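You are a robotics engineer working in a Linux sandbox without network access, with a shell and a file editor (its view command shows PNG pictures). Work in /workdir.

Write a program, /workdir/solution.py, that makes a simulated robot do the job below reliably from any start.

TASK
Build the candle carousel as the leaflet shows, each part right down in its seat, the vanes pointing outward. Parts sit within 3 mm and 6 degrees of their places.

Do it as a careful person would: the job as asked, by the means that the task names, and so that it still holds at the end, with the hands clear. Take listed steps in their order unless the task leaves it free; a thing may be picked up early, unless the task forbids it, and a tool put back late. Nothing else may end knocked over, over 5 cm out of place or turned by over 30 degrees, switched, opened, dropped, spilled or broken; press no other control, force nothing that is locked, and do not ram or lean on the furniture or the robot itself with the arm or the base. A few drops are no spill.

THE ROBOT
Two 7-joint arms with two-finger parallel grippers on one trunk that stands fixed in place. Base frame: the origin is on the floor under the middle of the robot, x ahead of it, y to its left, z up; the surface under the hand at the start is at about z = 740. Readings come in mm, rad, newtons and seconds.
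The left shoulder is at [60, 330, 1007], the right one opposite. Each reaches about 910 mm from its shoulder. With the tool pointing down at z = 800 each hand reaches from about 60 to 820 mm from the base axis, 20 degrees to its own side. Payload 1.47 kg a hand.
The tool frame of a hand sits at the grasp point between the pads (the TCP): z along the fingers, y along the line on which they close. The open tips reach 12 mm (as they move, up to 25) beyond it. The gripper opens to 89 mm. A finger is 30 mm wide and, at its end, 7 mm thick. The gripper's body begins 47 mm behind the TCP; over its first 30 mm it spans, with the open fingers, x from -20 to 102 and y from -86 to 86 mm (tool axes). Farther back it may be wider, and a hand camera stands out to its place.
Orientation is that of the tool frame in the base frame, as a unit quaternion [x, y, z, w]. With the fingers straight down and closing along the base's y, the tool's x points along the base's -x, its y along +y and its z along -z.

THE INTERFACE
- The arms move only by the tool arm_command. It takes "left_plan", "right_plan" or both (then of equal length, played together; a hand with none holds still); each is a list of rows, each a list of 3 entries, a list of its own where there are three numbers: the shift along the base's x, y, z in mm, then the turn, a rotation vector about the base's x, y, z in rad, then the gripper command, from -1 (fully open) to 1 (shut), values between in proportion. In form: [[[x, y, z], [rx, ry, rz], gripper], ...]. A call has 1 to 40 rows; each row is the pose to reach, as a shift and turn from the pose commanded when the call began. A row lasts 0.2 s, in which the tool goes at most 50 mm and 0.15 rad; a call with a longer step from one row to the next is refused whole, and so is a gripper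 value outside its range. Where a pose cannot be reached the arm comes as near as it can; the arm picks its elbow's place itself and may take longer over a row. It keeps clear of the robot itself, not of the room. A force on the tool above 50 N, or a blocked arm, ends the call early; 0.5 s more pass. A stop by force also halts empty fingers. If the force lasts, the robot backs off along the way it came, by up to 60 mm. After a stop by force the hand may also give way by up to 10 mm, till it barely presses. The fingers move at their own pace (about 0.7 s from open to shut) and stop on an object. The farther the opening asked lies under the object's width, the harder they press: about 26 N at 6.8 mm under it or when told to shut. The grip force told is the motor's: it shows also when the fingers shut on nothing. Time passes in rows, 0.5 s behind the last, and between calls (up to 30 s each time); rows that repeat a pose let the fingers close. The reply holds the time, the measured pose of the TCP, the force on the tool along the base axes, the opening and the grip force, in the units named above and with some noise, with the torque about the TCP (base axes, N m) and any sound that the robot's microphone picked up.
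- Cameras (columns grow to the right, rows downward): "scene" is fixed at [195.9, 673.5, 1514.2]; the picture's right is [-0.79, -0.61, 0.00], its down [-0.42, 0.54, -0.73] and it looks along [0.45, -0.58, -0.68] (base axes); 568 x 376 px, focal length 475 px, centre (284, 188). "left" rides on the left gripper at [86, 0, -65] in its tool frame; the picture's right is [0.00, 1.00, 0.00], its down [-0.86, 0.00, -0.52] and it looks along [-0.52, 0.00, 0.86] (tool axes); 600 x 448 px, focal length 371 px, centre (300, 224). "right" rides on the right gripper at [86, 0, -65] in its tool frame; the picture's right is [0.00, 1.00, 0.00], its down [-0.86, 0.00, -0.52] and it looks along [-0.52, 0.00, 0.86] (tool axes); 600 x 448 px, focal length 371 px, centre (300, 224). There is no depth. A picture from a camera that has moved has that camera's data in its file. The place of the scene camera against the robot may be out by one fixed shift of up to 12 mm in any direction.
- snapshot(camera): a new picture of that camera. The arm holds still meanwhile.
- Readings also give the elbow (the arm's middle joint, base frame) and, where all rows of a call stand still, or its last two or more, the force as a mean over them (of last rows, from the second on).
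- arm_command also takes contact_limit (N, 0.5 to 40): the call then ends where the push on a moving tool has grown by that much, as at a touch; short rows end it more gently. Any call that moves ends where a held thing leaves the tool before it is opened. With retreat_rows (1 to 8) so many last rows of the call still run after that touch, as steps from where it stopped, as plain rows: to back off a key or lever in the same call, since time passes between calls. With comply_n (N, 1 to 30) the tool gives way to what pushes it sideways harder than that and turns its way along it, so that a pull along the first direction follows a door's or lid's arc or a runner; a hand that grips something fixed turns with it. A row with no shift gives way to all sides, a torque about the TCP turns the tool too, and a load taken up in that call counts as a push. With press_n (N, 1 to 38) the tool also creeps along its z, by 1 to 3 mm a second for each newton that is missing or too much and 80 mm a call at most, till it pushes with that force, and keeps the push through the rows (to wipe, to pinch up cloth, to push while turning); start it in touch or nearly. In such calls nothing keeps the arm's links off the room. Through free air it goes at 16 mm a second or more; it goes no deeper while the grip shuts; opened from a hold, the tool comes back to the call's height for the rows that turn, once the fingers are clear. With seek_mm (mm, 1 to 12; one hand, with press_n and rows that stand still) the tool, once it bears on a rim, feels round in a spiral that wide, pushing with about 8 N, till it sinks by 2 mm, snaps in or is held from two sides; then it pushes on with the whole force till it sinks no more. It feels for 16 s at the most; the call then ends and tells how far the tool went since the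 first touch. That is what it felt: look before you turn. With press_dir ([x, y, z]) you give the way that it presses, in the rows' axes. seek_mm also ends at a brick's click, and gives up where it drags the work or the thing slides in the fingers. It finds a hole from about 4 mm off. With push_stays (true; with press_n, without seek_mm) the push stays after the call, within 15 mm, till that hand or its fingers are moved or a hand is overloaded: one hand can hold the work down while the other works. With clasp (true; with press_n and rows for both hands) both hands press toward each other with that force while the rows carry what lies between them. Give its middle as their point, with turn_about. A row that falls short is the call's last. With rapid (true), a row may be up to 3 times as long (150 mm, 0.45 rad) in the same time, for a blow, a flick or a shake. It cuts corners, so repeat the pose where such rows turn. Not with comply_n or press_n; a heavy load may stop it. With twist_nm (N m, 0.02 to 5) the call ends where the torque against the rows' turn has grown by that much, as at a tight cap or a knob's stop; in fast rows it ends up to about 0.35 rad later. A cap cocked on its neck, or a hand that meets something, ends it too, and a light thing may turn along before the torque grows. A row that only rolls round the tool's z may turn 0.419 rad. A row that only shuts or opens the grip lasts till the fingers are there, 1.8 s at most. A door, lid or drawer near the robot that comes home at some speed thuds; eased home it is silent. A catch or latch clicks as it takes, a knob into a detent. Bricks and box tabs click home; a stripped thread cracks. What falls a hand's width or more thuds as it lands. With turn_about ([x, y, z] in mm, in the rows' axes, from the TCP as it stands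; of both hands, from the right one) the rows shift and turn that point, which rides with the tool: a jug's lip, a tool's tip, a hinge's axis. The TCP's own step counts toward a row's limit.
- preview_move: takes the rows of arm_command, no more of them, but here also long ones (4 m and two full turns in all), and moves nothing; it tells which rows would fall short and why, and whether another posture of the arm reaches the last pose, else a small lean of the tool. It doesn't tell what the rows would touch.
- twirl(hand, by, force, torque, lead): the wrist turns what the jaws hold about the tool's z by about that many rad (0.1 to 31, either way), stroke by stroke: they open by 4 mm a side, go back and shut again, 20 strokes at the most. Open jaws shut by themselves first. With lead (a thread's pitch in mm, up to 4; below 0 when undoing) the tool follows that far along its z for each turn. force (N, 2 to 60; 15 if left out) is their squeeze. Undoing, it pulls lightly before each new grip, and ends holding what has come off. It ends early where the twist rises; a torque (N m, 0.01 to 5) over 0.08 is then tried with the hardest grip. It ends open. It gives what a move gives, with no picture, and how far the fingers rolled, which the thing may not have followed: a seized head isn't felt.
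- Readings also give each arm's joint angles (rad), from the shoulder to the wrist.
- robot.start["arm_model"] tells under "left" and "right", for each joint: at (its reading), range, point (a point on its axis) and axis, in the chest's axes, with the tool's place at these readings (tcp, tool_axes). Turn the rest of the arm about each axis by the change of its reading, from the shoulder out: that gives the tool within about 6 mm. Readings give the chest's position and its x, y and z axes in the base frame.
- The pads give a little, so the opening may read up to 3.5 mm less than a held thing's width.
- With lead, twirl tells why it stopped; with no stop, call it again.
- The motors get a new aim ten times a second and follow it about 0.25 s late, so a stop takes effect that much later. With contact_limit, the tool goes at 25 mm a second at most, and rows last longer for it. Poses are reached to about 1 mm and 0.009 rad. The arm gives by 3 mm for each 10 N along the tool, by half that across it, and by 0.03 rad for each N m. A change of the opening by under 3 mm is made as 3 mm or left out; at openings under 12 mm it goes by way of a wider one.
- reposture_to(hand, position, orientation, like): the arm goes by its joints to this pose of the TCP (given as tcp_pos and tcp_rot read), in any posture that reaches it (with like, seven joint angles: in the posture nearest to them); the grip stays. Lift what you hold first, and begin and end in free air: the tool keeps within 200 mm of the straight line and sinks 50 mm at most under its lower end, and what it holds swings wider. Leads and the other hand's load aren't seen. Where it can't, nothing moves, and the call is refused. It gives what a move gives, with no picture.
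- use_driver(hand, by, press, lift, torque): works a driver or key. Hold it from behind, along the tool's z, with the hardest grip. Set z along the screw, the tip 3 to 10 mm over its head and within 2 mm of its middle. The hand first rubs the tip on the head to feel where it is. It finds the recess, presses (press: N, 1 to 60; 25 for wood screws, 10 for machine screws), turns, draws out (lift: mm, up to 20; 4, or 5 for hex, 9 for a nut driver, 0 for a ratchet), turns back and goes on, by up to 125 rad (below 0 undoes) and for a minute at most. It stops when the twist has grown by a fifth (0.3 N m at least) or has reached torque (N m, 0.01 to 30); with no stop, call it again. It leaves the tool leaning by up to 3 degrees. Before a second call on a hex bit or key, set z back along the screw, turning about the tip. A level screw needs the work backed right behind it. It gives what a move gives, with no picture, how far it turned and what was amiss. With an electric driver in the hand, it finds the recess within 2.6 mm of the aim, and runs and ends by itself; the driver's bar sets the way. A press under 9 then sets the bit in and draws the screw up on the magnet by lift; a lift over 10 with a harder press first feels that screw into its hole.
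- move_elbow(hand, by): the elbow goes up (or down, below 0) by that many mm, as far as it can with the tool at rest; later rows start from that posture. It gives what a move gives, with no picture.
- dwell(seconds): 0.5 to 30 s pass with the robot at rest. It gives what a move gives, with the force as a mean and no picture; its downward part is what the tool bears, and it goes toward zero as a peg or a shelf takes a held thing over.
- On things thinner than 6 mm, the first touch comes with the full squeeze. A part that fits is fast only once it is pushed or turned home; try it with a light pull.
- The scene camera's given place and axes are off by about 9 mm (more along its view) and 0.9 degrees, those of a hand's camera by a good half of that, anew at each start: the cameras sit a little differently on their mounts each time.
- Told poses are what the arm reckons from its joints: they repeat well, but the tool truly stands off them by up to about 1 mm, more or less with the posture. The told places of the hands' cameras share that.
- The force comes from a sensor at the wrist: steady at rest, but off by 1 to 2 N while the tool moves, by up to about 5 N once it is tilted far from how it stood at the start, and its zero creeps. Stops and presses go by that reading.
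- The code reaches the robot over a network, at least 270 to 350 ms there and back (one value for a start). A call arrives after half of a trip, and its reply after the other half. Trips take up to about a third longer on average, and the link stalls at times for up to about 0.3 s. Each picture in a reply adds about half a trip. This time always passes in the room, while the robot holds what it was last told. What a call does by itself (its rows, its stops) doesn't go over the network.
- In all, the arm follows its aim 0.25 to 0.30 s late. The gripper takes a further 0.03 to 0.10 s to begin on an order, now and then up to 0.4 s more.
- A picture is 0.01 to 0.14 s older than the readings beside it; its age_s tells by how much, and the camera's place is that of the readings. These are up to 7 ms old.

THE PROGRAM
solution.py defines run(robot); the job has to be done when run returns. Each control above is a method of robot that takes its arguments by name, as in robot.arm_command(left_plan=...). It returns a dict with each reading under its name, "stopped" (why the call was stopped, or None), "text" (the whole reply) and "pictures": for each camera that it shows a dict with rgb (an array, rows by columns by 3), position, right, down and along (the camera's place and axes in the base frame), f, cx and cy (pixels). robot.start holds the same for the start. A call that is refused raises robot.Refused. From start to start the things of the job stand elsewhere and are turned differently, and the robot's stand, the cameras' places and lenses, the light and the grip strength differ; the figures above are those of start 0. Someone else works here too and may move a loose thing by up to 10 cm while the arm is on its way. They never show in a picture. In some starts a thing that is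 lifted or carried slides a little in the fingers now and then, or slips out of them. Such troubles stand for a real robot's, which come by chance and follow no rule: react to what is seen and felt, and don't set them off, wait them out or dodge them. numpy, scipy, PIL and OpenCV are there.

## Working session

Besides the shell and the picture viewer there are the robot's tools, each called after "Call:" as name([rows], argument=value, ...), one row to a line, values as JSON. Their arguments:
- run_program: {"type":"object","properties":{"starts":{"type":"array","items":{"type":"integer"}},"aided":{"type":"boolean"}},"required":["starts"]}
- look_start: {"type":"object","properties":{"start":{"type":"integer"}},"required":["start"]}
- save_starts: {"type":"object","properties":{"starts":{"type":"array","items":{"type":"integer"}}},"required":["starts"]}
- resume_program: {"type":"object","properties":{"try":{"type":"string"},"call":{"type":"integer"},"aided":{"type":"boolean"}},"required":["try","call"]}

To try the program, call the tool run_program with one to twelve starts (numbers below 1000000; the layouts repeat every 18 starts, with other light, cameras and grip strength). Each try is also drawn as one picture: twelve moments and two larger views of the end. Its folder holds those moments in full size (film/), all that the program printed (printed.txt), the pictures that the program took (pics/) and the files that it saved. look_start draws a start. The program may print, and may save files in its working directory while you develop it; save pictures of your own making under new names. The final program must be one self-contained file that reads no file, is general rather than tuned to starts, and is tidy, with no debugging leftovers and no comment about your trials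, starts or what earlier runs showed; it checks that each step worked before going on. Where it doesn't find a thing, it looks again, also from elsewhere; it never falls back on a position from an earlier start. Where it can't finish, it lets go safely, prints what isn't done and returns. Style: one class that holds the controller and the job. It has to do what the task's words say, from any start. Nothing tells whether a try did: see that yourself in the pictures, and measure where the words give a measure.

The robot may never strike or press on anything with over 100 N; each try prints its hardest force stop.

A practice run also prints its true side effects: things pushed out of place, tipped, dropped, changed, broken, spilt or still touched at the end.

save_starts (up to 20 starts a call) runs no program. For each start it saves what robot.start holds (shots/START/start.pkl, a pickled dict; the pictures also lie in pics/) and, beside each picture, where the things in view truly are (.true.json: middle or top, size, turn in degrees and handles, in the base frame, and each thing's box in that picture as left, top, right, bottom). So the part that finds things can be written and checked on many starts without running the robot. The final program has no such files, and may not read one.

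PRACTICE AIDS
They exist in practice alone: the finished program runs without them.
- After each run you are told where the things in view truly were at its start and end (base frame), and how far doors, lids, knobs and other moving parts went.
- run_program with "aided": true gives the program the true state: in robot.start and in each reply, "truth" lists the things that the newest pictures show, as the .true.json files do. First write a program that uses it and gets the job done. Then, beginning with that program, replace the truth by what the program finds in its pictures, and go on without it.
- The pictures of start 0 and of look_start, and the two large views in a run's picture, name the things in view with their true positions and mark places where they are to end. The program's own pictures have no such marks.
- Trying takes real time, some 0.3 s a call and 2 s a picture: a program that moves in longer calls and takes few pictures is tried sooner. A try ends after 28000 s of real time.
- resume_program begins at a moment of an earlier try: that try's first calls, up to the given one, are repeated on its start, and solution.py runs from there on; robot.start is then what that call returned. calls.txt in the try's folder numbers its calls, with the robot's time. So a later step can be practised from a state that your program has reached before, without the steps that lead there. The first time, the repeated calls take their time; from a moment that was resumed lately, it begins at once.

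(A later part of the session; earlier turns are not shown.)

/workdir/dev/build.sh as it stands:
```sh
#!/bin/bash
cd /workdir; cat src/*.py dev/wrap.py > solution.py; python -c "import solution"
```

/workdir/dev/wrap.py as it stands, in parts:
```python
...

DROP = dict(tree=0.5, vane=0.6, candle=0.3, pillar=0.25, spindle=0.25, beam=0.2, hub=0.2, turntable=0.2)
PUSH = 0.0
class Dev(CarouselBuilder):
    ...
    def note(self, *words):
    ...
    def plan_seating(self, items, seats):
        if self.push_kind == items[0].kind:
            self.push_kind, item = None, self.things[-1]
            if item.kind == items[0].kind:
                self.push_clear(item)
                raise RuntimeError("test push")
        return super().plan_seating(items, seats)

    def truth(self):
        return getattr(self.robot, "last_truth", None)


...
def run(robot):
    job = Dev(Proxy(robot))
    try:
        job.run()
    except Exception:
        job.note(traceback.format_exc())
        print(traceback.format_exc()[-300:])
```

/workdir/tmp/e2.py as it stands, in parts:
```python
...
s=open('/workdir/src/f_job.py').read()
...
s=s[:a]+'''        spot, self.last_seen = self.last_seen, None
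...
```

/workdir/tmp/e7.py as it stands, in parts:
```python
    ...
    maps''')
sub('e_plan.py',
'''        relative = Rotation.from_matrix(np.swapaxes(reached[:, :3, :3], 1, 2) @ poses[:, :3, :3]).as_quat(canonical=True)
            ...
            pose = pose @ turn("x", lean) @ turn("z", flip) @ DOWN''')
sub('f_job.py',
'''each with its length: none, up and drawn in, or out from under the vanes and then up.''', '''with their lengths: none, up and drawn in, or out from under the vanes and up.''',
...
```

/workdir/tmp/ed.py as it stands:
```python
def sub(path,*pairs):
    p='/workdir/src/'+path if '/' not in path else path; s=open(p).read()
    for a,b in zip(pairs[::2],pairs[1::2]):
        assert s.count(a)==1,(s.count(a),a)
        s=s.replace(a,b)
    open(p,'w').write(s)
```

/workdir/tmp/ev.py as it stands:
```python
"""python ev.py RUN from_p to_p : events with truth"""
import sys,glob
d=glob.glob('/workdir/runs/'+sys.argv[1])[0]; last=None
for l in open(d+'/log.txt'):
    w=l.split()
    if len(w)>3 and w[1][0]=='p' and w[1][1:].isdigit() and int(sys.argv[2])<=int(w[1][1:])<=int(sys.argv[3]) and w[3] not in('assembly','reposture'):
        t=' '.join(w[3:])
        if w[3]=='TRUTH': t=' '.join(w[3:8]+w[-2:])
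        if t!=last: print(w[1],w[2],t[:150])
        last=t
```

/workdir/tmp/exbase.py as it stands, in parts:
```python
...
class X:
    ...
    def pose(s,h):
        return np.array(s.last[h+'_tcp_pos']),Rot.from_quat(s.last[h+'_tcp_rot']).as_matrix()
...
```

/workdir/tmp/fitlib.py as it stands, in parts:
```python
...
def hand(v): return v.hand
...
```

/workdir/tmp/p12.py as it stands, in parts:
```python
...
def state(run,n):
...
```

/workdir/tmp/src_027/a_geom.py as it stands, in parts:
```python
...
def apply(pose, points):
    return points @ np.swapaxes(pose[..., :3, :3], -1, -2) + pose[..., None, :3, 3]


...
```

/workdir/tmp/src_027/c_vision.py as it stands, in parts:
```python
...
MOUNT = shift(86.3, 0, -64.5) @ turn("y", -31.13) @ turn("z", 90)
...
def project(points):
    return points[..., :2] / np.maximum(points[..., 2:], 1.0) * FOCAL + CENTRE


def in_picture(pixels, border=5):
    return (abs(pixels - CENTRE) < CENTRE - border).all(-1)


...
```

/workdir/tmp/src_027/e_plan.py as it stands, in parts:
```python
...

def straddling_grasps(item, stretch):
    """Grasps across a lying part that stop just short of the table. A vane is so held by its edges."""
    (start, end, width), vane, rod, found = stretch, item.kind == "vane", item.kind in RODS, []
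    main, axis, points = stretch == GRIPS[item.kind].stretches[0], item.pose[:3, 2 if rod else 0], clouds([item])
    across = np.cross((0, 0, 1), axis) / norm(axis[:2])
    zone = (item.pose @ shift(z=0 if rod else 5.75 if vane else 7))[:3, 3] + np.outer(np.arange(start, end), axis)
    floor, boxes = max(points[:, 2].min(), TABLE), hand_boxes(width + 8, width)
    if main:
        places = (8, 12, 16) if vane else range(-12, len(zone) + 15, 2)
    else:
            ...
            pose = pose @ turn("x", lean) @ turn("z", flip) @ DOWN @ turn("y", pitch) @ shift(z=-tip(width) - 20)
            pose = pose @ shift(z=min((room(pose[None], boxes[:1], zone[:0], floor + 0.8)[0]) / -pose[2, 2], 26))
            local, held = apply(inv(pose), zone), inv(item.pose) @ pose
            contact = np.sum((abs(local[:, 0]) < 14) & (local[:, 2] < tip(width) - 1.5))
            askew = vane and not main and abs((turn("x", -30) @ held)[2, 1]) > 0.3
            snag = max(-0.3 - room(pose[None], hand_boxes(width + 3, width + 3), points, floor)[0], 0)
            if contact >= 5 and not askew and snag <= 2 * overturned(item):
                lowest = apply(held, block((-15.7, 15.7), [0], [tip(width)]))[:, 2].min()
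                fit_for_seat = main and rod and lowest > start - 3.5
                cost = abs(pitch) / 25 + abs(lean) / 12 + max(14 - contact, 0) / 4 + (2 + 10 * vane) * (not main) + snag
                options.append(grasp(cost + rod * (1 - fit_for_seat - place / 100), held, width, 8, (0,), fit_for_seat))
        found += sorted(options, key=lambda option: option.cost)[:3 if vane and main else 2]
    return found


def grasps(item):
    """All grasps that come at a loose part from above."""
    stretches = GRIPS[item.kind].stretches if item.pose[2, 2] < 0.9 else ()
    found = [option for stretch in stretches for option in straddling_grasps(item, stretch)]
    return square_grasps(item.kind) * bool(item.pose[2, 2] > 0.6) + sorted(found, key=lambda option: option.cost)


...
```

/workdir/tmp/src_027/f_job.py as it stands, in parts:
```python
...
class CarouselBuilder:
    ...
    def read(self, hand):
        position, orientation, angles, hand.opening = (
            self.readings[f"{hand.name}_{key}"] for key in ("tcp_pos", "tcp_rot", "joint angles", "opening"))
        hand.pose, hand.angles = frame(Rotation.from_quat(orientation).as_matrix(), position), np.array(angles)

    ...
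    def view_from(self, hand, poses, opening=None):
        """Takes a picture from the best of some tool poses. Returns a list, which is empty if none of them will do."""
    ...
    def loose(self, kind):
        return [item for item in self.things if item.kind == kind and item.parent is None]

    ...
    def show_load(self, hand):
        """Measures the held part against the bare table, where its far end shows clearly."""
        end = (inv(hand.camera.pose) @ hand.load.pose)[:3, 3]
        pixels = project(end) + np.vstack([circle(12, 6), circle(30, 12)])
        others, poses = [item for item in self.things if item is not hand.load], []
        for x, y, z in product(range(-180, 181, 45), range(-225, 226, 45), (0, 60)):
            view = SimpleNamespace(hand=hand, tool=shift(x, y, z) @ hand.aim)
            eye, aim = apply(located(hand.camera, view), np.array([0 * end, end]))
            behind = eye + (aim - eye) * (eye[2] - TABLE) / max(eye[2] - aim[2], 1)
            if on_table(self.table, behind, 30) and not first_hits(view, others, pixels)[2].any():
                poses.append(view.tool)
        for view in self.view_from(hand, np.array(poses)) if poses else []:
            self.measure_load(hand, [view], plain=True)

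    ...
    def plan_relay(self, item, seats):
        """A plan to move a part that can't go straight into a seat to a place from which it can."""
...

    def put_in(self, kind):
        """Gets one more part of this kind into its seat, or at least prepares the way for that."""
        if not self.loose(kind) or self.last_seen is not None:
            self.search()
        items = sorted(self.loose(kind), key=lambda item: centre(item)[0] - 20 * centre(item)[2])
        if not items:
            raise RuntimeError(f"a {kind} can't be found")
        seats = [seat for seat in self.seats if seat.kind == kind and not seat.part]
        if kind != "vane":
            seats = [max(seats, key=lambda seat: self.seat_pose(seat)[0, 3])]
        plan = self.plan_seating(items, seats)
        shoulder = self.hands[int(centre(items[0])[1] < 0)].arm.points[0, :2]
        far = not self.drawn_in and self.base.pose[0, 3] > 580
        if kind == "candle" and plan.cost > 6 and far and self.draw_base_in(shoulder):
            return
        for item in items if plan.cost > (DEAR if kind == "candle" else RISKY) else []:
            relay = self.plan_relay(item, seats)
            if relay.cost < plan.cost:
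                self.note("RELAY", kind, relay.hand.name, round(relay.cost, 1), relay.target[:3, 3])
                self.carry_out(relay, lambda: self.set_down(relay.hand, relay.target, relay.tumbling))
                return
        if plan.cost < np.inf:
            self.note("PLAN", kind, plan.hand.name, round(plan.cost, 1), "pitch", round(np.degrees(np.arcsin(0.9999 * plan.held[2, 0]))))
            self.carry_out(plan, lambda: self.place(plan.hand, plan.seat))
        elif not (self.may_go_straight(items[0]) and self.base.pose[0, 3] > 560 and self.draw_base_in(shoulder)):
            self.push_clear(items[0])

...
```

```bash
cd /workdir/tmp; cat > e1.py <<'EOF'
from ed import sub
sub('e_plan.py', '''def straddling_grasps(item, stretch):
''', '''def tip_shows(held):
    """Whether a hand's camera sees the tip of a spindle past its collar. It's too long to be steered blind."""
    end, collar = project(apply(inv(held @ MOUNT), np.array([(0, 0, 0), (0, 0, 134)])))
    return in_picture(end, 20) and norm(end - collar) > 35


def straddling_grasps(item, stretch):
''', '''                fit_for_seat = main and rod and lowest > start - 3.5
''', '''                fit_for_seat = main and rod and lowest > start - 3.5 and (item.kind != "spindle" or tip_shows(held))
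''')
EOF
python e1.py; cd ..; sh dev/build.sh; cd tmp; cat p2.py | head -40; cat > q1.py <<'EOF'
from p12 import *
J,d=state('027_start144',82)
it=J.loose('spindle')[0]; print(it.pose.round(2))
for o in grasps(it):
    e=project(apply(inv(o.pose@MOUNT),np.array([(0,0,0),(0,0,134)])))
    print(round(o.cost,2),o.fit_for_seat,o.width,round(np.degrees(np.arctan2(o.pose[2,0],-o.pose[2,2]))),e.round().tolist(), o.pose[:3,3].round())
seats=[s for s in J.seats if s.kind=='spindle']
P=J.plan_seating([it],seats); print(P.cost)
if P.cost<np.inf: print(P.hand.name, np.degrees(np.arctan2(P.held[2,0],-P.held[2,2])))
R=J.plan_relay(it,seats); print(R.cost)
EOF
OMP_NUM_THREADS=1 python q1.py
```

```text
from lib import *
def world(d):
    V,st=pickle.load(open(d+'/views.pkl','rb')); F,M=pickle.load(open('w%s.pkl'%d[-2:],'rb'))
    J=CarouselBuilder(SimpleNamespace(start=st,Refused=KeyError)); J.things=[thing(k,p) for k,p in F]; J.base=J.things[0]; J.floor=TABLE
    for t in J.things:
        if t.kind in('base','turntable','tree','beam','hub'): t.pose=shift(*t.pose[:2,3],740)@turn('z',np.degrees(np.arctan2(t.pose[1,0],t.pose[0,0])))
    if not any(t.kind=='leaflet' for t in J.things): J.things.append(thing('leaflet',shift(860,-20,740)))
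    return J
def build(J,upto):
    for seat in J.seats:
        if seat.kind==upto: break
        if not J.loose(seat.kind): continue
        item=J.loose(seat.kind)[0]; item.parent=[t for t in J.assembly() if t.kind==seat.on][0]; item.pose=seat.pose; seat.part=item
def pitch(g): return np.degrees(np.arccos(np.clip(-g[2,2],-1,1)))*np.sign(g[2,0])
if __name__=='__main__':
  for d in [DIRS[int(a)] for a in sys.argv[2:]]:
    J=world(d); kind=sys.argv[1]; build(J,kind)
    print(int(d[-2:])%18,J.base.pose[:2,3].round())
    print('grasps',[(round(pitch(g)),int(g[1,1]<0),round(g[0,3])) for c,g in grasps(kind)])
    for item in J.loose(kind):
        for h in J.hands[1:]: print('pick',centre(item).round(),h.name,*['%.0f'%J.assess_picks(h,item,g)[0].min() for c,g in grasps(kind)])
    for seat in J.seats:
        if seat.kind==kind:
            for h in J.hands: print('seat',J.seat_pose(seat)[:3,3].round(),J.seat_pose(seat)[:2,0].round(1),h.name,*['%.0f'%J.assess_places(h,seat,g)[0].min() for c,g in grasps(kind)])
[[  0.02   0.93   0.38 698.9 ]
 [ -0.03   0.38  -0.93 207.23]
 [ -1.     0.01   0.04 742.93]
 [  0.     0.     0.     1.  ]]
0.86 False 15.8 -90 [[299.0, -538.0], [299.0, 303.0]] [-20.   0. 141.]
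0.86 False 15.8 90 [[300.0, 518.0], [300.0, 335.0]] [-20.   0. 141.]
0.88 False 15.8 -90 [[300.0, -507.0], [300.0, 308.0]] [-20.   0. 139.]
0.88 False 15.8 90 [[299.0, 516.0], [299.0, 330.0]] [-20.   0. 139.]
1.18 False 15.8 -98 [[300.0, -810.0], [300.0, 304.0]] [-20.   0. 138.]
1.18 False 15.8 82 [[299.0, 475.0], [299.0, 333.0]] [-20.   0. 144.]
1.2 False 15.8 -98 [[299.0, -745.0], [299.0, 307.0]] [-21.   0. 136.]
1.2 False 15.8 82 [[299.0, 474.0], [299.0, 329.0]] [-20.   0. 142.]
1.46 False 15.8 -105 [[299.0, -1241.0], [299.0, 302.0]] [-22.   0. 135.]
1.46 False 15.8 105 [[300.0, 608.0], [300.0, 333.0]] [-22.   0. 135.]
1.48 False 15.8 -105 [[300.0, -1097.0], [300.0, 305.0]] [-22.   0. 133.]
1.48 False 15.8 105 [[299.0, 605.0], [299.0, 327.0]] [-22.   0. 133.]
1.54 False 15.8 -75 [[299.0, -225.0], [299.0, 318.0]] [-21.   0. 139.]
1.54 False 15.8 75 [[300.0, 434.0], [300.0, 314.0]] [-21.   0. 139.]
1.56 False 15.8 -75 [[299.0, -213.0], [299.0, 323.0]] [-21.   0. 137.]
1.56 False 15.8 75 [[300.0, 433.0], [300.0, 310.0]] [-21.   0. 137.]
2.27 False 15.8 -65 [[300.0, -109.0], [300.0, 335.0]] [-22.   0. 135.]
2.27 False 15.8 65 [[299.0, 384.0], [299.0, 298.0]] [-22.   0. 135.]
2.34 False 15.8 -115 [[300.0, -7387.0], [300.0, 297.0]] [-23.   0. 132.]
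2.34 False 15.8 115 [[299.0, 684.0], [299.0, 334.0]] [-23.   0. 132.]
2.54 False 15.8 -65 [[299.0, -101.0], [299.0, 341.0]] [-22.   0. 133.]
2.54 False 15.8 65 [[300.0, 383.0], [300.0, 295.0]] [-22.   0. 133.]
2.57 False 15.8 -115 [[300.0, -19489.0], [300.0, 295.0]] [-23.   0. 134.]
2.57 False 15.8 115 [[300.0, 689.0], [300.0, 340.0]] [-23.   0. 134.]
2.61 False 5.6 -90 [[299.0, -19.0], [299.0, 404.0]] [-20.   0.  89.]
2.61 False 5.6 90 [[300.0, 465.0], [300.0, 191.0]] [-20.   0.  89.]
2.84 False 5.6 -90 [[299.0, 106.0], [299.0, 437.0]] [-21.   0.  66.]
2.84 False 5.6 90 [[300.0, 433.0], [300.0, 94.0]] [-21.   0.  66.]
2.93 False 5.6 -98 [[300.0, -15.0], [299.0, 384.0]] [-22.   0.  86.]
2.93 False 5.6 82 [[299.0, 434.0], [299.0, 203.0]] [-21.   0.  92.]
3.16 False 5.6 82 [[299.0, 409.0], [299.0, 106.0]] [-22.   0.  69.]
3.2 False 15.8 125 [[299.0, 787.0], [299.0, 342.0]] [-23.   0. 131.]
3.21 False 5.6 -75 [[299.0, -0.0], [299.0, 424.0]] [-22.   0.  95.]
3.21 False 5.6 75 [[300.0, 406.0], [300.0, 214.0]] [-22.   0.  95.]
3.22 False 15.8 125 [[300.0, 779.0], [300.0, 335.0]] [-23.   0. 129.]
3.41 False 5.6 -98 [[299.0, 117.0], [299.0, 409.0]] [-23.   0.  62.]
3.44 False 15.8 -55 [[300.0, -48.0], [300.0, 336.0]] [-23.   0. 139.]
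3.44 False 15.8 55 [[299.0, 343.0], [299.0, 295.0]] [-23.   0. 139.]
3.46 False 15.8 -55 [[300.0, -42.0], [300.0, 342.0]] [-23.   0. 137.]
3.46 False 15.8 55 [[299.0, 343.0], [299.0, 293.0]] [-23.   0. 137.]
3.81 False 15.8 135 [[299.0, 927.0], [299.0, 348.0]] [-22.   0. 129.]
3.83 False 15.8 135 [[299.0, 914.0], [299.0, 341.0]] [-22.   0. 127.]
3.92 False 15.8 145 [[300.0, 1126.0], [300.0, 350.0]] [-20.   0. 126.]
3.94 False 15.8 145 [[300.0, 1103.0], [300.0, 343.0]] [-20.   0. 124.]
3.94 False 5.6 -75 [[299.0, 97.0], [299.0, 473.0]] [-23.   0.  72.]
3.94 False 5.6 75 [[300.0, 386.0], [300.0, 123.0]] [-23.   0.  72.]
3.96 False 5.6 -105 [[300.0, -0.0], [300.0, 367.0]] [-23.   0.  83.]
3.96 False 5.6 105 [[299.0, 514.0], [299.0, 172.0]] [-23.   0.  83.]
4.11 False 15.8 -45 [[299.0, 2.0], [299.0, 335.0]] [-22.   0. 143.]
4.13 False 15.8 -45 [[299.0, 6.0], [299.0, 341.0]] [-22.   0. 141.]
4.32 False 15.8 -35 [[300.0, 49.0], [299.0, 343.0]] [-20.   0. 144.]
4.55 False 15.8 -35 [[300.0, 46.0], [300.0, 337.0]] [-20.   0. 146.]
4.86 False 5.6 -65 [[300.0, 20.0], [300.0, 433.0]] [-23.   0. 100.]
4.86 False 5.6 65 [[299.0, 369.0], [299.0, 234.0]] [-23.   0. 100.]
5.12 False 5.6 -115 [[300.0, -247.0], [299.0, 327.0]] [-24.   0. 102.]
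5.12 False 5.6 115 [[299.0, 609.0], [300.0, 243.0]] [-24.   0. 102.]
5.36 False 5.6 -115 [[299.0, 47.0], [299.0, 343.0]] [-24.   0.  78.]
5.36 False 5.6 115 [[300.0, 546.0], [300.0, 168.0]] [-24.   0.  78.]
5.44 False 5.6 -105 [[299.0, 133.0], [299.0, 386.0]] [-24.   0.  59.]
5.44 False 5.6 105 [[300.0, 464.0], [300.0, 85.0]] [-24.   0.  59.]
5.52 False 5.6 125 [[299.0, 661.0], [299.0, 237.0]] [-24.   0.  96.]
5.59 False 5.6 -65 [[299.0, 100.0], [299.0, 493.0]] [-24.   0.  77.]
5.59 False 5.6 65 [[299.0, 356.0], [299.0, 160.0]] [-24.   0.  77.]
6.17 False 5.6 135 [[300.0, 713.0], [300.0, 232.0]] [-23.   0.  90.]
6.26 False 5.6 -55 [[300.0, 43.0], [300.0, 438.0]] [-24.   0. 106.]
6.26 False 5.6 125 [[300.0, 577.0], [300.0, 167.0]] [-25.   0.  72.]
6.26 False 5.6 55 [[299.0, 335.0], [299.0, 257.0]] [-24.   0. 106.]
6.49 False 5.6 -55 [[299.0, 108.0], [299.0, 510.0]] [-24.   0.  83.]
6.49 False 5.6 55 [[300.0, 327.0], [300.0, 208.0]] [-24.   0.  83.]
6.57 False 5.6 145 [[299.0, 755.0], [300.0, 228.0]] [-22.   0.  82.]
6.89 False 5.6 -45 [[300.0, 119.0], [299.0, 519.0]] [-24.   0.  89.]
7.04 False 5.6 -35 [[300.0, 132.0], [300.0, 517.0]] [-22.   0.  97.]
7.06 False 5.6 145 [[300.0, 610.0], [300.0, 173.0]] [-23.   0.  57.]
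inf
inf
```

```bash
cd /workdir; python tmp/ev.py 027_start144 82 99 | grep -v "pillar\|beam" | cut -c1-150; python tmp/ev.py 020_start128 105 125 | grep -v "pillar\|beam" | cut -c1-150 | head -70
```

```text
p82 c214 refit spindle 0.91 141 [-1.32 -0.74 -0.01 -0.12 -0.52 0.62] [-0.31 -0.15 -0.06]
p82 c215 gripped spindle 16.00 [ 0.25 2.4 0.18 0.49 0.46 -0.73]
p82 c221 PLAN spindle left 3.60 pitch 82
p83 c223 TRUTH spindle (492.00 89.00 746.00) tilt 88
p83 c223 refit spindle 0.85 146 [ 2.55 -1.38 -0.03 0.11 -0.11 0.47] [ 0.07 -0.04 -0.11]
p84 c225 refit spindle 0.96 161 [-0.09 -0.35 -0.07 -0.34 0.04 0.06] [-0.04 0.23 -0.18]
p85 c227 refit spindle 0.77 126 [ 0.13 0.35 -0.1 0.22 0.02 0.02] [ 0.2 0.05 -0.16]
p85 c228 gripped spindle 15.60 [-0.44 0.58 0.21 0.05 0.13 -0.09]
p86 c233 load spindle 0.94 98 [ 3.66 0.55 -0.17 -0.23 1.45 -0. ] 0.94 98 [ 4.05 0.56 -1.26 -0.24 1.92 -0.01]
p86 c233 tip [0. 0. 0. 0. 0. 0.]
p87 c235 load spindle 0.90 88 [ 0.22 0.18 -0.01 -0.08 0.09 -0. ] 0.92 87 [ 0.61 0.15 -0.79 -0.07 0.46 -0. ]
p88 c237 load spindle 0.91 89 [ 0.41 -0.05 -0.02 0.01 0.18 -0. ] 0.94 87 [ 1.07 -0.03 -0.86 -0. 0.68 -0. ]
p88 c239 try spindle (0 0) [-0.32 0.27 0.07] [-0.03 0.32 -0.53]
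p88 c242 try spindle (1 0) [ 0.2 0.4 -0.2] [ 0.52 0.38 -0.41]
p88 c245 try spindle (-1 0) [-0.27 -0.57 0.13] [ 0.19 0.48 -0.32]
p88 c248 try spindle (0 1) [ 0.21 -0.21 0.2 ] [ 0.39 -0.01 -0.26]
p88 c251 try spindle (0 -1) [-1.05 -0.06 -0.78] [-0.7 1.07 -0.32]
p88 c254 try spindle (2 0.50) [ 0.35 -0.4 -0.23] [ 0.74 -0.38 -0.41]
p88 c257 try spindle (-2 -0.50) [ 0.07 -1.49 -0.66] [-0.37 0.77 -0.34]
p88 c260 try spindle (-1.60 1.30) [-1.09 0.1 -2.38] [ 0.11 0.49 -0.78]
p88 c263 try spindle (1.60 -1.30) [-0.99 0.37 0.04] [ 0.48 0.79 -0.96]
p88 c266 try spindle (3.20 0) [-0.84 -0.59 -0.14] [-0.7 -0.66 -5.93]
p89 c268 TRUTH spindle (661.00 -78.00 909.00) tilt 5
p89 c268 load spindle 0.92 76 [-0.7 -0.2 0.03 0.08 -0.44 -0. ] 0.88 81 [-3.24 -0.27 -0.83 0.1 -1.32 0. ]
p89 c270 try spindle (0 0) [-0.16 -0.64 -0.04] [-0.58 -0.04 -6.52]
p89 c271 DOWN spindle [ 0.47 -0.38 0.02]
p90 c272 TRUTH spindle (663.00 -81.00 856.00) tilt 6
p90 c272 AGAIN spindle
p91 c275 TRUTH spindle (708.00 -171.00 998.00) tilt 6
p91 c275 load spindle 0.87 99 [-2.65 -0.1 0.06 0.04 -1.22 0. ] 0.96 99 [-6.52 -0.2 -1.86 0.07 -2.49 -0. ]
p91 c275 tip [0. 0. 0. 0. 0. 0.]
p92 c278 TRUTH spindle (709.00 -171.00 998.00) tilt 5
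p92 c278 load spindle 0.89 100 [-1.56 -0.05 0.05 0.02 -0.72 -0. ] 0.93 99 [-4.69 -0.14 -1.76 0.04 -1.63 -0. ]
p92 c278 tip [0. 0. 0. 0. 0. 0.]
p93 c280 TRUTH spindle (664.00 -81.00 998.00) tilt 4
p93 c280 load spindle 0.88 92 [-0.51 -0.01 0.02 0. -0.25 -0. ] 0.93 91 [-4. -0.11 -0.88 0.04 -1.52 -0. ]
p94 c282 TRUTH spindle (664.00 -82.00 984.00) tilt 4
p94 c282 load spindle 0.89 89 [-0.61 0. 0.02 -0. -0.28 -0. ] 0.94 91 [-3.56 -0.11 -0.99 0.04 -1.3 0. ]
p94 c284 try spindle (0 0) [0.33 0.79 0.27] [ 0.52 0.95 -0.75]
p94 c287 try spindle (1 0) [-0.11 -1.89 -0.34] [ 1.4 -0.43 -1.57]
p94 c290 try spindle (-1 0) [-0.61 -0.88 -0.79] [-0.39 0.68 -2.23]
p94 c293 try spindle (0 1) [-0.7 -0.8 -0.12] [-0.08 -0.92 -6.62]
p95 c295 TRUTH spindle (660.00 -80.00 909.00) tilt 9
p95 c295 load spindle 0.83 88 [-0.92 0.26 0.03 -0.12 -0.43 -0.01] 0.93 94 [-8.41 0.08 -1.25 -0.06 -3.4 -0.01]
p95 c295 AGAIN spindle
p96 c298 TRUTH base (667.00 -84.00 760.00) tilt 0
p96 c298 TRUTH turntable (668.00 -84.00 780.00) tilt 0
p96 c298 TRUTH tree (663.00 -114.00 793.00) tilt 0
p96 c298 TRUTH spindle (706.00 -169.00 999.00) tilt 8
p96 c298 load spindle 0.92 97 [-3.02 0.24 0.08 -0.09 -1.36 0. ] 0.94 100 [-8.37 0.14 -1.76 -0.07 -3.28 -0. ]
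p96 c298 tip [0. 0. 0. 0. 0. 0.]
p97 c301 TRUTH base (667.00 -84.00 760.00) tilt 0
p97 c301 TRUTH turntable (668.00 -84.00 780.00) tilt 0
p97 c301 TRUTH tree (663.00 -114.00 793.00) tilt 0
p97 c301 TRUTH spindle (485.00 11.00 999.00) tilt 7
p97 c301 load spindle 0.80 90 [-0.12 -1.08 0.01 0.36 -0.12 -0.02] 0.90 89 [-8.15 -1.28 -2.09 0.44 -3.05 -0.02]
p97 c301 tip [0. 0. 0. 0. 0. 0.]
p98 c303 TRUTH base (667.00 -84.00 760.00) tilt 0
p98 c303 TRUTH turntable (668.00 -84.00 780.00) tilt 0
p98 c303 TRUTH tree (663.00 -114.00 793.00) tilt 0
p98 c303 TRUTH spindle (665.00 -80.00 999.00) tilt 7
p98 c303 load spindle 0.91 94 [-1.43 0.89 0.05 -0.29 -0.6 0.01] 0.91 95 [-7.86 0.8 -1.25 -0.27 -3.06 0.01]
p99 c305 TRUTH base (667.00 -84.00 760.00) tilt 0
p99 c305 TRUTH tree (663.00 -114.00 793.00) tilt 0
p99 c305 TRUTH spindle (664.00 -79.00 986.00) tilt 7
p99 c305 load spindle 0.91 92 [-1.38 0.81 0.05 -0.26 -0.6 0.02] 0.89 92 [-6.65 0.72 -1.18 -0.24 -2.53 0.01]
p99 c307 try spindle (0 0) [-0.86 0.62 0.29] [-0. 0.22 -6.11]
p105 c273 TRUTH tree (445.00 79.00 772.00) tilt 102
p105 c273 SEARCH {} spindle [ 827.56 100.15 742.7 -112.8 23.31 115.75]
p105 c273 PLAN spindle left 7.40 pitch 89
p106 c277 TRUTH tree (445.00 79.00 772.00) tilt 102
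p106 c277 TRUTH spindle (689.00 160.00 746.00) tilt 88
p106 c277 refit spindle 0.46 117 [-1.92 -0.7 0. -0.06 -0.18 -1.58] [-0.02 0.09 0.02]
p107 c279 TRUTH tree (445.00 79.00 772.00) tilt 102
p107 c279 TRUTH spindle (689.00 160.00 746.00) tilt 88
p107 c279 refit spindle 0.25 135 [ 1.36 -0.86 -0. -0.32 -0.75 -0.22] [ 0.06 -0.01 -0.04]
p107 c279 TROUBLE the spindle has been moved
p108 c282 TRUTH tree (445.00 79.00 772.00) tilt 102
p110 c286 SEARCH {} spindle [ 829.5 98.53 742.7 -112.89 23.33 115.72]
p110 c286 PLAN spindle left 8.70 pitch 89
p111 c290 TRUTH tree (445.00 79.00 772.00) tilt 102
p111 c290 TRUTH spindle (689.00 160.00 746.00) tilt 88
p111 c290 refit spindle 0.45 115 [-1.31 -0.09 -0. -0.12 -0.31 -1.48] [-0.09 0.02 -0.04]
p112 c292 TRUTH tree (445.00 79.00 772.00) tilt 102
p112 c292 TRUTH spindle (689.00 160.00 746.00) tilt 88
p112 c292 refit spindle 0.24 132 [ 1.15 -0.47 -0. -0.19 -0.62 -0.01] [ 0.11 -0.02 0.01]
p112 c292 TROUBLE the spindle has been moved
p113 c295 TRUTH tree (445.00 79.00 772.00) tilt 102
p115 c299 SEARCH {} spindle [ 829.26 100.2 742.7 -113.53 22.87 115.8 ]
p115 c299 TROUBLE no spindle can be reached and put in
```

```bash
cd /workdir/tmp; cp src_027/e_plan.py ../src/e_plan.py; cat > e1.py <<'EOF'
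from ed import sub
sub('f_job.py', '''        for view in self.view_from(hand, np.array(poses)) if poses else []:
''', '''        for view in self.view_from(hand, np.array(poses)) if poses and in_picture(project(end)) else []:
''', '''        """Measures the held part against the bare table, where its far end shows clearly."""
''', '''        """Measures the held part against the bare table, if its far end shows in the hand's camera."""
''')
EOF
python e1.py; cd ..; python - <<'EOF'
s=open('dev/wrap.py').read()
s=s.replace('DROP = dict(tree=0.5, vane=0.6, candle=0.3, pillar=0.25, spindle=0.25, beam=0.2, hub=0.2, turntable=0.2)','DROP = dict(spindle=1.0)  # dict(tree=0.5, vane=0.6, candle=0.3, pillar=0.25, spindle=0.25, beam=0.2, hub=0.2, turntable=0.2)\nLAST = "spindle"')
s=s.replace('''    def truth(self):''','''    def put_in(self, kind):
        if LAST and any(seat.part for seat in self.seats if seat.kind == LAST):
            raise KeyboardInterrupt
        return super().put_in(kind)

    def truth(self):''')
s=s.replace('''    except Exception:
''','''    except KeyboardInterrupt:
        job.note("END OF TEST")
    except Exception:
''')
open('dev/wrap.py','w').write(s)
EOF
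sh dev/build.sh; python -c "import ast;ast.parse(open('solution.py').read())"; cat tmp/dg.py | head -30
```

```text
import sys,glob,re
for d in sorted(sum((glob.glob('/workdir/runs/'+a+'*') for a in sys.argv[1:]),[])):
    try: L=open(d+'/log.txt').read().split('\n')
    except OSError: continue
    out=[]; mins={}; tries=0
    for l in L:
        w=l.split()
        if len(w)<4: 
            continue
        tag=w[3]; at=w[1]
        def low(k,v):
            if v<mins.get(k,(9,))[0]: mins[k]=(v,at,w[4] if k!='assembly' else '')
        if tag=='try':
            tries=tries+1 if w[5]!='(0' or w[6]!='0)' else 1
        if tag in('DOWN','AGAIN') and tries>1: out.append(f'{at}:{w[4]}x{tries}'); tries=0
        if tag in('AGAIN','TROUBLE','BASE','RELAY','DRAG','astray','DROP','TEST','SLIDE') or 'Traceback' in l: out.append(at+':'+' '.join(w[3:])[:75 if tag!='astray' else 50])
        if tag=='missing' and w[4]!='{}': out.append(' '.join(w[3:]))
        if tag=='SEARCH' and w[4]!='{}': out.append(at+':'+' '.join(w[3:6]))
        if tag=='PLAN' and (float(w[6])>9.5 or abs(int(w[8]))>36): out.append(f'{at}:PLAN {w[4]} {w[6]} p{w[8]}')
        if tag=='refit' and int(w[6])>15: low('refit',float(w[5]))
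        if tag=='assembly': low('assembly',float(w[4]))
        if tag=='load': low('load',float(w[5]))
        if tag=='SEATED' and int(w[6])>40: low('seated',float(w[5]))
    print(d[14:],'|',*[f'{k} {v[0]} {v[1]} {v[2]};' for k,v in mins.items()]); print('    '+' | '.join(out)[:int(1500)])
```

Call:
run_program(starts=[144,145,128,146,147,148], aided=true)

```text
start 144: the program ran to its end; ended at 539 s after 257 calls; force stops 0; side effects: none; picture: runs/028_start144/film.png
truly, at the start (base frame, mm): carousel base middle [667.0, -84.0, 760.0], turned 82.0 degrees; carousel turntable middle [580.0, 193.0, 756.0], turned -100.0 degrees; little fir tree middle [383.0, 59.0, 768.0], turned -62.0 degrees; little fir tree middle [728.0, 295.0, 768.0], turned 70.0 degrees; little fir tree middle [743.0, 173.0, 768.0], turned 177.0 degrees; carousel pillar middle [673.0, 185.0, 830.0], turned -90.0 degrees; carousel pillar middle [673.0, 125.0, 830.0], turned -90.0 degrees; cross beam middle [675.0, 443.0, 747.0], turned -141.0 degrees; brass spindle middle [674.0, 243.0, 826.0], turned -90.0 degrees; carousel candle middle [508.0, -475.0, 778.0], turned -90.0 degrees; carousel candle middle [558.0, -475.0, 778.0], turned -90.0 degrees; carousel candle middle [608.0, -475.0, 778.0], turned -90.0 degrees; carousel candle middle [658.0, -475.0, 778.0], turned -90.0 degrees; vane hub middle [807.0, 260.0, 748.0], turned -130.0 degrees; carousel vane middle [431.0, -83.0, 747.0], turned -163.0 degrees; carousel vane middle [490.0, -315.0, 762.0], turned 0.0 degrees
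truly, at the end (base frame, mm): carousel base middle [667.0, -84.0, 760.0], turned 82.0 degrees; carousel turntable middle [667.0, -84.0, 780.0], turned -83.0 degrees; little fir tree middle [697.0, -80.0, 793.0], turned -132.0 degrees; little fir tree middle [655.0, -111.0, 793.0], turned 62.0 degrees; little fir tree middle [649.0, -60.0, 793.0], turned 153.0 degrees; carousel pillar middle [676.0, -19.0, 822.0], turned -98.0 degrees; carousel pillar middle [658.0, -150.0, 822.0], turned -113.0 degrees; cross beam middle [667.0, -84.0, 889.0], turned 82.0 degrees; brass spindle middle [667.0, -84.0, 855.0], turned -35.0 degrees; carousel candle middle [508.0, -475.0, 778.0], turned -90.0 degrees; carousel candle middle [558.0, -475.0, 778.0], turned -90.0 degrees; carousel candle middle [608.0, -475.0, 778.0], turned -90.0 degrees; carousel candle middle [658.0, -475.0, 778.0], turned -90.0 degrees; vane hub middle [807.0, 260.0, 748.0], turned -130.0 degrees; carousel vane middle [431.0, -83.0, 747.0], turned -163.0 degrees; carousel vane middle [490.0, -315.0, 762.0], turned 0.0 degrees
Setback: the spindle slipped out of the fingers
Setback: the grip on the spindle isn't right

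start 145: the program ran to its end; ended at 618 s after 267 calls; force stops 0; side effects: none; picture: runs/028_start145/film.png
truly, at the start (base frame, mm): carousel base middle [598.0, -71.0, 760.0], turned -90.0 degrees; carousel turntable middle [447.0, 257.0, 756.0], turned 155.0 degrees; little fir tree middle [651.0, 313.0, 768.0], turned -98.0 degrees; little fir tree middle [401.0, 154.0, 768.0], turned -148.0 degrees; little fir tree middle [828.0, 202.0, 768.0], turned -164.0 degrees; carousel pillar middle [673.0, 185.0, 830.0], turned -90.0 degrees; carousel pillar middle [673.0, 125.0, 830.0], turned -90.0 degrees; cross beam middle [593.0, 155.0, 747.0], turned -80.0 degrees; brass spindle middle [674.0, 243.0, 826.0], turned -90.0 degrees; carousel candle middle [508.0, -475.0, 778.0], turned -90.0 degrees; carousel candle middle [558.0, -475.0, 778.0], turned -90.0 degrees; carousel candle middle [608.0, -475.0, 778.0], turned -90.0 degrees; carousel candle middle [658.0, -475.0, 778.0], turned -90.0 degrees; vane hub middle [394.0, -15.0, 748.0], turned 128.0 degrees; carousel vane middle [490.0, -245.0, 762.0], turned 0.0 degrees; carousel vane middle [490.0, -315.0, 762.0], turned 0.0 degrees
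truly, at the end (base frame, mm): carousel base middle [598.0, -71.0, 760.0], turned -90.0 degrees; carousel turntable middle [598.0, -71.0, 780.0], turned 127.0 degrees; little fir tree middle [594.0, -41.0, 793.0], turned -91.0 degrees; little fir tree middle [574.0, -89.0, 793.0], turned 109.0 degrees; carousel pillar middle [598.0, -5.0, 822.0], turned -106.0 degrees; carousel pillar middle [598.0, -136.0, 822.0], turned -95.0 degrees; cross beam middle [598.0, -71.0, 889.0], turned -90.0 degrees; brass spindle middle [598.0, -70.0, 855.0], turned 34.0 degrees; carousel candle middle [508.0, -475.0, 778.0], turned -90.0 degrees; carousel candle middle [558.0, -475.0, 778.0], turned -90.0 degrees; carousel candle middle [608.0, -475.0, 778.0], turned -90.0 degrees; carousel candle middle [658.0, -475.0, 778.0], turned -90.0 degrees; vane hub middle [394.0, -15.0, 748.0], turned 128.0 degrees; carousel vane middle [490.0, -245.0, 762.0], turned 0.0 degrees; carousel vane middle [490.0, -315.0, 762.0], turned 0.0 degrees; carousel vane middle [490.0, -385.0, 762.0], turned 0.0 degrees
Setback: the spindle slipped out of the fingers
Setback: the spindle has been moved
Setback: the spindle has been moved

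start 128: the program ran to its end; ended at 503 s after 254 calls; force stops 0; side effects: none; picture: runs/028_start128/film.png
truly, at the start (base frame, mm): carousel base middle [479.0, 16.0, 760.0], turned -87.0 degrees; carousel turntable middle [384.0, 263.0, 756.0], turned 11.0 degrees; little fir tree middle [473.0, 257.0, 768.0], turned -79.0 degrees; little fir tree middle [487.0, 304.0, 768.0], turned -55.0 degrees; little fir tree middle [571.0, 507.0, 768.0], turned 107.0 degrees; carousel pillar middle [623.0, 285.0, 830.0], turned -90.0 degrees; carousel pillar middle [623.0, 225.0, 830.0], turned -90.0 degrees; cross beam middle [654.0, 82.0, 747.0], turned -105.0 degrees; brass spindle middle [624.0, 343.0, 826.0], turned -90.0 degrees; carousel candle middle [458.0, -375.0, 778.0], turned -90.0 degrees; carousel candle middle [508.0, -375.0, 778.0], turned -90.0 degrees; carousel candle middle [558.0, -375.0, 778.0], turned -90.0 degrees; carousel candle middle [608.0, -375.0, 778.0], turned -90.0 degrees; vane hub middle [698.0, 330.0, 748.0], turned 98.0 degrees; carousel vane middle [440.0, -145.0, 762.0], turned 0.0 degrees; carousel vane middle [440.0, -215.0, 762.0], turned 0.0 degrees
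truly, at the end (base frame, mm): carousel base middle [479.0, 16.0, 760.0], turned -87.0 degrees; carousel turntable middle [479.0, 17.0, 780.0], turned -11.0 degrees; little fir tree middle [501.0, -3.0, 793.0], turned -77.0 degrees; little fir tree middle [484.0, 46.0, 793.0], turned -95.0 degrees; little fir tree middle [450.0, 7.0, 793.0], turned 19.0 degrees; carousel pillar middle [475.0, 82.0, 822.0], turned -117.0 degrees; carousel pillar middle [483.0, -50.0, 822.0], turned -118.0 degrees; cross beam middle [479.0, 17.0, 889.0], turned -86.0 degrees; brass spindle middle [478.0, 17.0, 855.0], turned -143.0 degrees; carousel candle middle [458.0, -375.0, 778.0], turned -90.0 degrees; carousel candle middle [508.0, -375.0, 778.0], turned -90.0 degrees; carousel candle middle [558.0, -375.0, 778.0], turned -90.0 degrees; carousel candle middle [608.0, -375.0, 778.0], turned -90.0 degrees; vane hub middle [698.0, 330.0, 748.0], turned 98.0 degrees; carousel vane middle [440.0, -145.0, 762.0], turned 0.0 degrees; carousel vane middle [440.0, -215.0, 762.0], turned 0.0 degrees
Setback: the spindle slipped out of the fingers
Setback: the grip on the spindle isn't right

start 146: the program ran to its end; ended at 424 s after 231 calls; force stops 0; side effects: none; picture: runs/028_start146/film.png
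truly, at the start (base frame, mm): carousel base middle [479.0, 16.0, 760.0], turned -87.0 degrees; carousel turntable middle [384.0, 263.0, 756.0], turned 11.0 degrees; little fir tree middle [473.0, 257.0, 768.0], turned -79.0 degrees; little fir tree middle [487.0, 304.0, 768.0], turned -55.0 degrees; little fir tree middle [571.0, 507.0, 768.0], turned 107.0 degrees; carousel pillar middle [623.0, 285.0, 830.0], turned -90.0 degrees; carousel pillar middle [623.0, 225.0, 830.0], turned -90.0 degrees; cross beam middle [654.0, 82.0, 747.0], turned -105.0 degrees; brass spindle middle [624.0, 343.0, 826.0], turned -90.0 degrees; carousel candle middle [458.0, -375.0, 778.0], turned -90.0 degrees; carousel candle middle [508.0, -375.0, 778.0], turned -90.0 degrees; carousel candle middle [558.0, -375.0, 778.0], turned -90.0 degrees; carousel candle middle [608.0, -375.0, 778.0], turned -90.0 degrees; vane hub middle [698.0, 330.0, 748.0], turned 98.0 degrees; carousel vane middle [440.0, -145.0, 762.0], turned 0.0 degrees; carousel vane middle [440.0, -215.0, 762.0], turned 0.0 degrees
truly, at the end (base frame, mm): carousel base middle [479.0, 16.0, 760.0], turned -87.0 degrees; carousel turntable middle [479.0, 16.0, 780.0], turned -15.0 degrees; little fir tree middle [450.0, 8.0, 793.0], turned 13.0 degrees; carousel pillar middle [475.0, 82.0, 822.0], turned -118.0 degrees; carousel pillar middle [483.0, -50.0, 822.0], turned -114.0 degrees; cross beam middle [479.0, 16.0, 889.0], turned -87.0 degrees; brass spindle middle [479.0, 16.0, 855.0], turned -136.0 degrees; carousel candle middle [458.0, -375.0, 778.0], turned -90.0 degrees; carousel candle middle [508.0, -375.0, 778.0], turned -90.0 degrees; carousel candle middle [558.0, -375.0, 778.0], turned -90.0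 degrees; carousel candle middle [608.0, -375.0, 778.0], turned -90.0 degrees; vane hub middle [698.0, 330.0, 748.0], turned 98.0 degrees; carousel vane middle [440.0, -145.0, 762.0], turned 0.0 degrees; carousel vane middle [440.0, -215.0, 762.0], turned 0.0 degrees; carousel vane middle [590.0, -145.0, 762.0], turned 0.0 degrees; carousel vane middle [590.0, -215.0, 762.0], turned 0.0 degrees
Setback: the spindle slipped out of the fingers

start 147: the program ran to its end; ended at 434 s after 230 calls; force stops 0; side effects: none; picture: runs/028_start147/film.png
truly, at the start (base frame, mm): carousel base middle [614.0, -33.0, 760.0], turned -82.0 degrees; carousel turntable middle [559.0, 201.0, 756.0], turned 144.0 degrees; little fir tree middle [442.0, 316.0, 768.0], turned 1.0 degrees; little fir tree middle [766.0, 126.0, 768.0], turned 125.0 degrees; little fir tree middle [868.0, 346.0, 768.0], turned 6.0 degrees; carousel pillar middle [723.0, 235.0, 830.0], turned -90.0 degrees; carousel pillar middle [723.0, 175.0, 830.0], turned -90.0 degrees; cross beam middle [577.0, 314.0, 747.0], turned -172.0 degrees; brass spindle middle [724.0, 293.0, 826.0], turned -90.0 degrees; carousel candle middle [558.0, -425.0, 778.0], turned -90.0 degrees; carousel candle middle [608.0, -425.0, 778.0], turned -90.0 degrees; carousel candle middle [658.0, -425.0, 778.0], turned -90.0 degrees; carousel candle middle [708.0, -425.0, 778.0], turned -90.0 degrees; vane hub middle [811.0, 248.0, 748.0], turned -166.0 degrees; carousel vane middle [442.0, -182.0, 747.0], turned -93.0 degrees; carousel vane middle [562.0, -199.0, 747.0], turned -3.0 degrees
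truly, at the end (base frame, mm): carousel base middle [614.0, -33.0, 760.0], turned -82.0 degrees; carousel turntable middle [614.0, -34.0, 780.0], turned 130.0 degrees; little fir tree middle [642.0, -44.0, 793.0], turned 8.0 degrees; little fir tree middle [609.0, -4.0, 793.0], turned -3.0 degrees; little fir tree middle [591.0, -53.0, 793.0], turned -121.0 degrees; carousel pillar middle [624.0, -99.0, 822.0], turned -124.0 degrees; carousel pillar middle [605.0, 33.0, 822.0], turned -111.0 degrees; cross beam middle [614.0, -33.0, 889.0], turned 98.0 degrees; brass spindle middle [614.0, -34.0, 855.0], turned -155.0 degrees; carousel candle middle [558.0, -425.0, 778.0], turned -90.0 degrees; carousel candle middle [608.0, -425.0, 778.0], turned -90.0 degrees; carousel candle middle [658.0, -425.0, 778.0], turned -90.0 degrees; carousel candle middle [708.0, -425.0, 778.0], turned -90.0 degrees; vane hub middle [811.0, 248.0, 748.0], turned -166.0 degrees; carousel vane middle [442.0, -182.0, 747.0], turned -93.0 degrees; carousel vane middle [562.0, -199.0, 747.0], turned -3.0 degrees
Setback: the spindle slipped out of the fingers

start 148: the program ran to its end; ended at 552 s after 261 calls; force stops 0; side effects: none; picture: runs/028_start148/film.png
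truly, at the start (base frame, mm): carousel base middle [566.0, 64.0, 760.0], turned -88.0 degrees; carousel turntable middle [459.0, 294.0, 756.0], turned -114.0 degrees; little fir tree middle [540.0, 509.0, 768.0], turned -61.0 degrees; little fir tree middle [719.0, 223.0, 768.0], turned -38.0 degrees; little fir tree middle [461.0, 554.0, 768.0], turned -87.0 degrees; carousel pillar middle [623.0, 335.0, 830.0], turned -90.0 degrees; carousel pillar middle [623.0, 275.0, 830.0], turned -90.0 degrees; cross beam middle [563.0, 348.0, 747.0], turned -100.0 degrees; brass spindle middle [624.0, 393.0, 826.0], turned -90.0 degrees; carousel candle middle [458.0, -325.0, 778.0], turned -90.0 degrees; carousel candle middle [508.0, -325.0, 778.0], turned -90.0 degrees; carousel candle middle [558.0, -325.0, 778.0], turned -90.0 degrees; carousel candle middle [608.0, -325.0, 778.0], turned -90.0 degrees; vane hub middle [348.0, 358.0, 748.0], turned -8.0 degrees; carousel vane middle [335.0, -126.0, 747.0], turned -81.0 degrees; carousel vane middle [440.0, -165.0, 762.0], turned 0.0 degrees
truly, at the end (base frame, mm): carousel base middle [566.0, 64.0, 760.0], turned -88.0 degrees; carousel turntable middle [566.0, 63.0, 780.0], turned -137.0 degrees; little fir tree middle [574.0, 92.0, 793.0], turned -75.0 degrees; little fir tree middle [536.0, 57.0, 793.0], turned -72.0 degrees; little fir tree middle [586.0, 41.0, 793.0], turned -120.0 degrees; carousel pillar middle [563.0, 130.0, 822.0], turned -117.0 degrees; carousel pillar middle [568.0, -2.0, 822.0], turned -118.0 degrees; cross beam middle [566.0, 64.0, 889.0], turned -88.0 degrees; brass spindle middle [565.0, 63.0, 855.0], turned -17.0 degrees; carousel candle middle [508.0, -325.0, 778.0], turned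 -90.0 degrees; carousel candle middle [558.0, -325.0, 778.0], turned -90.0 degrees; carousel candle middle [608.0, -325.0, 778.0], turned -90.0 degrees; vane hub middle [348.0, 358.0, 748.0], turned -8.0 degrees; carousel vane middle [335.0, -126.0, 747.0], turned -81.0 degrees; carousel vane middle [590.0, -95.0, 762.0], turned 0.0 degrees; carousel vane middle [590.0, -165.0, 762.0], turned 0.0 degrees
Setback: the spindle slipped out of the fingers
Setback: the grip on the spindle isn't right
```

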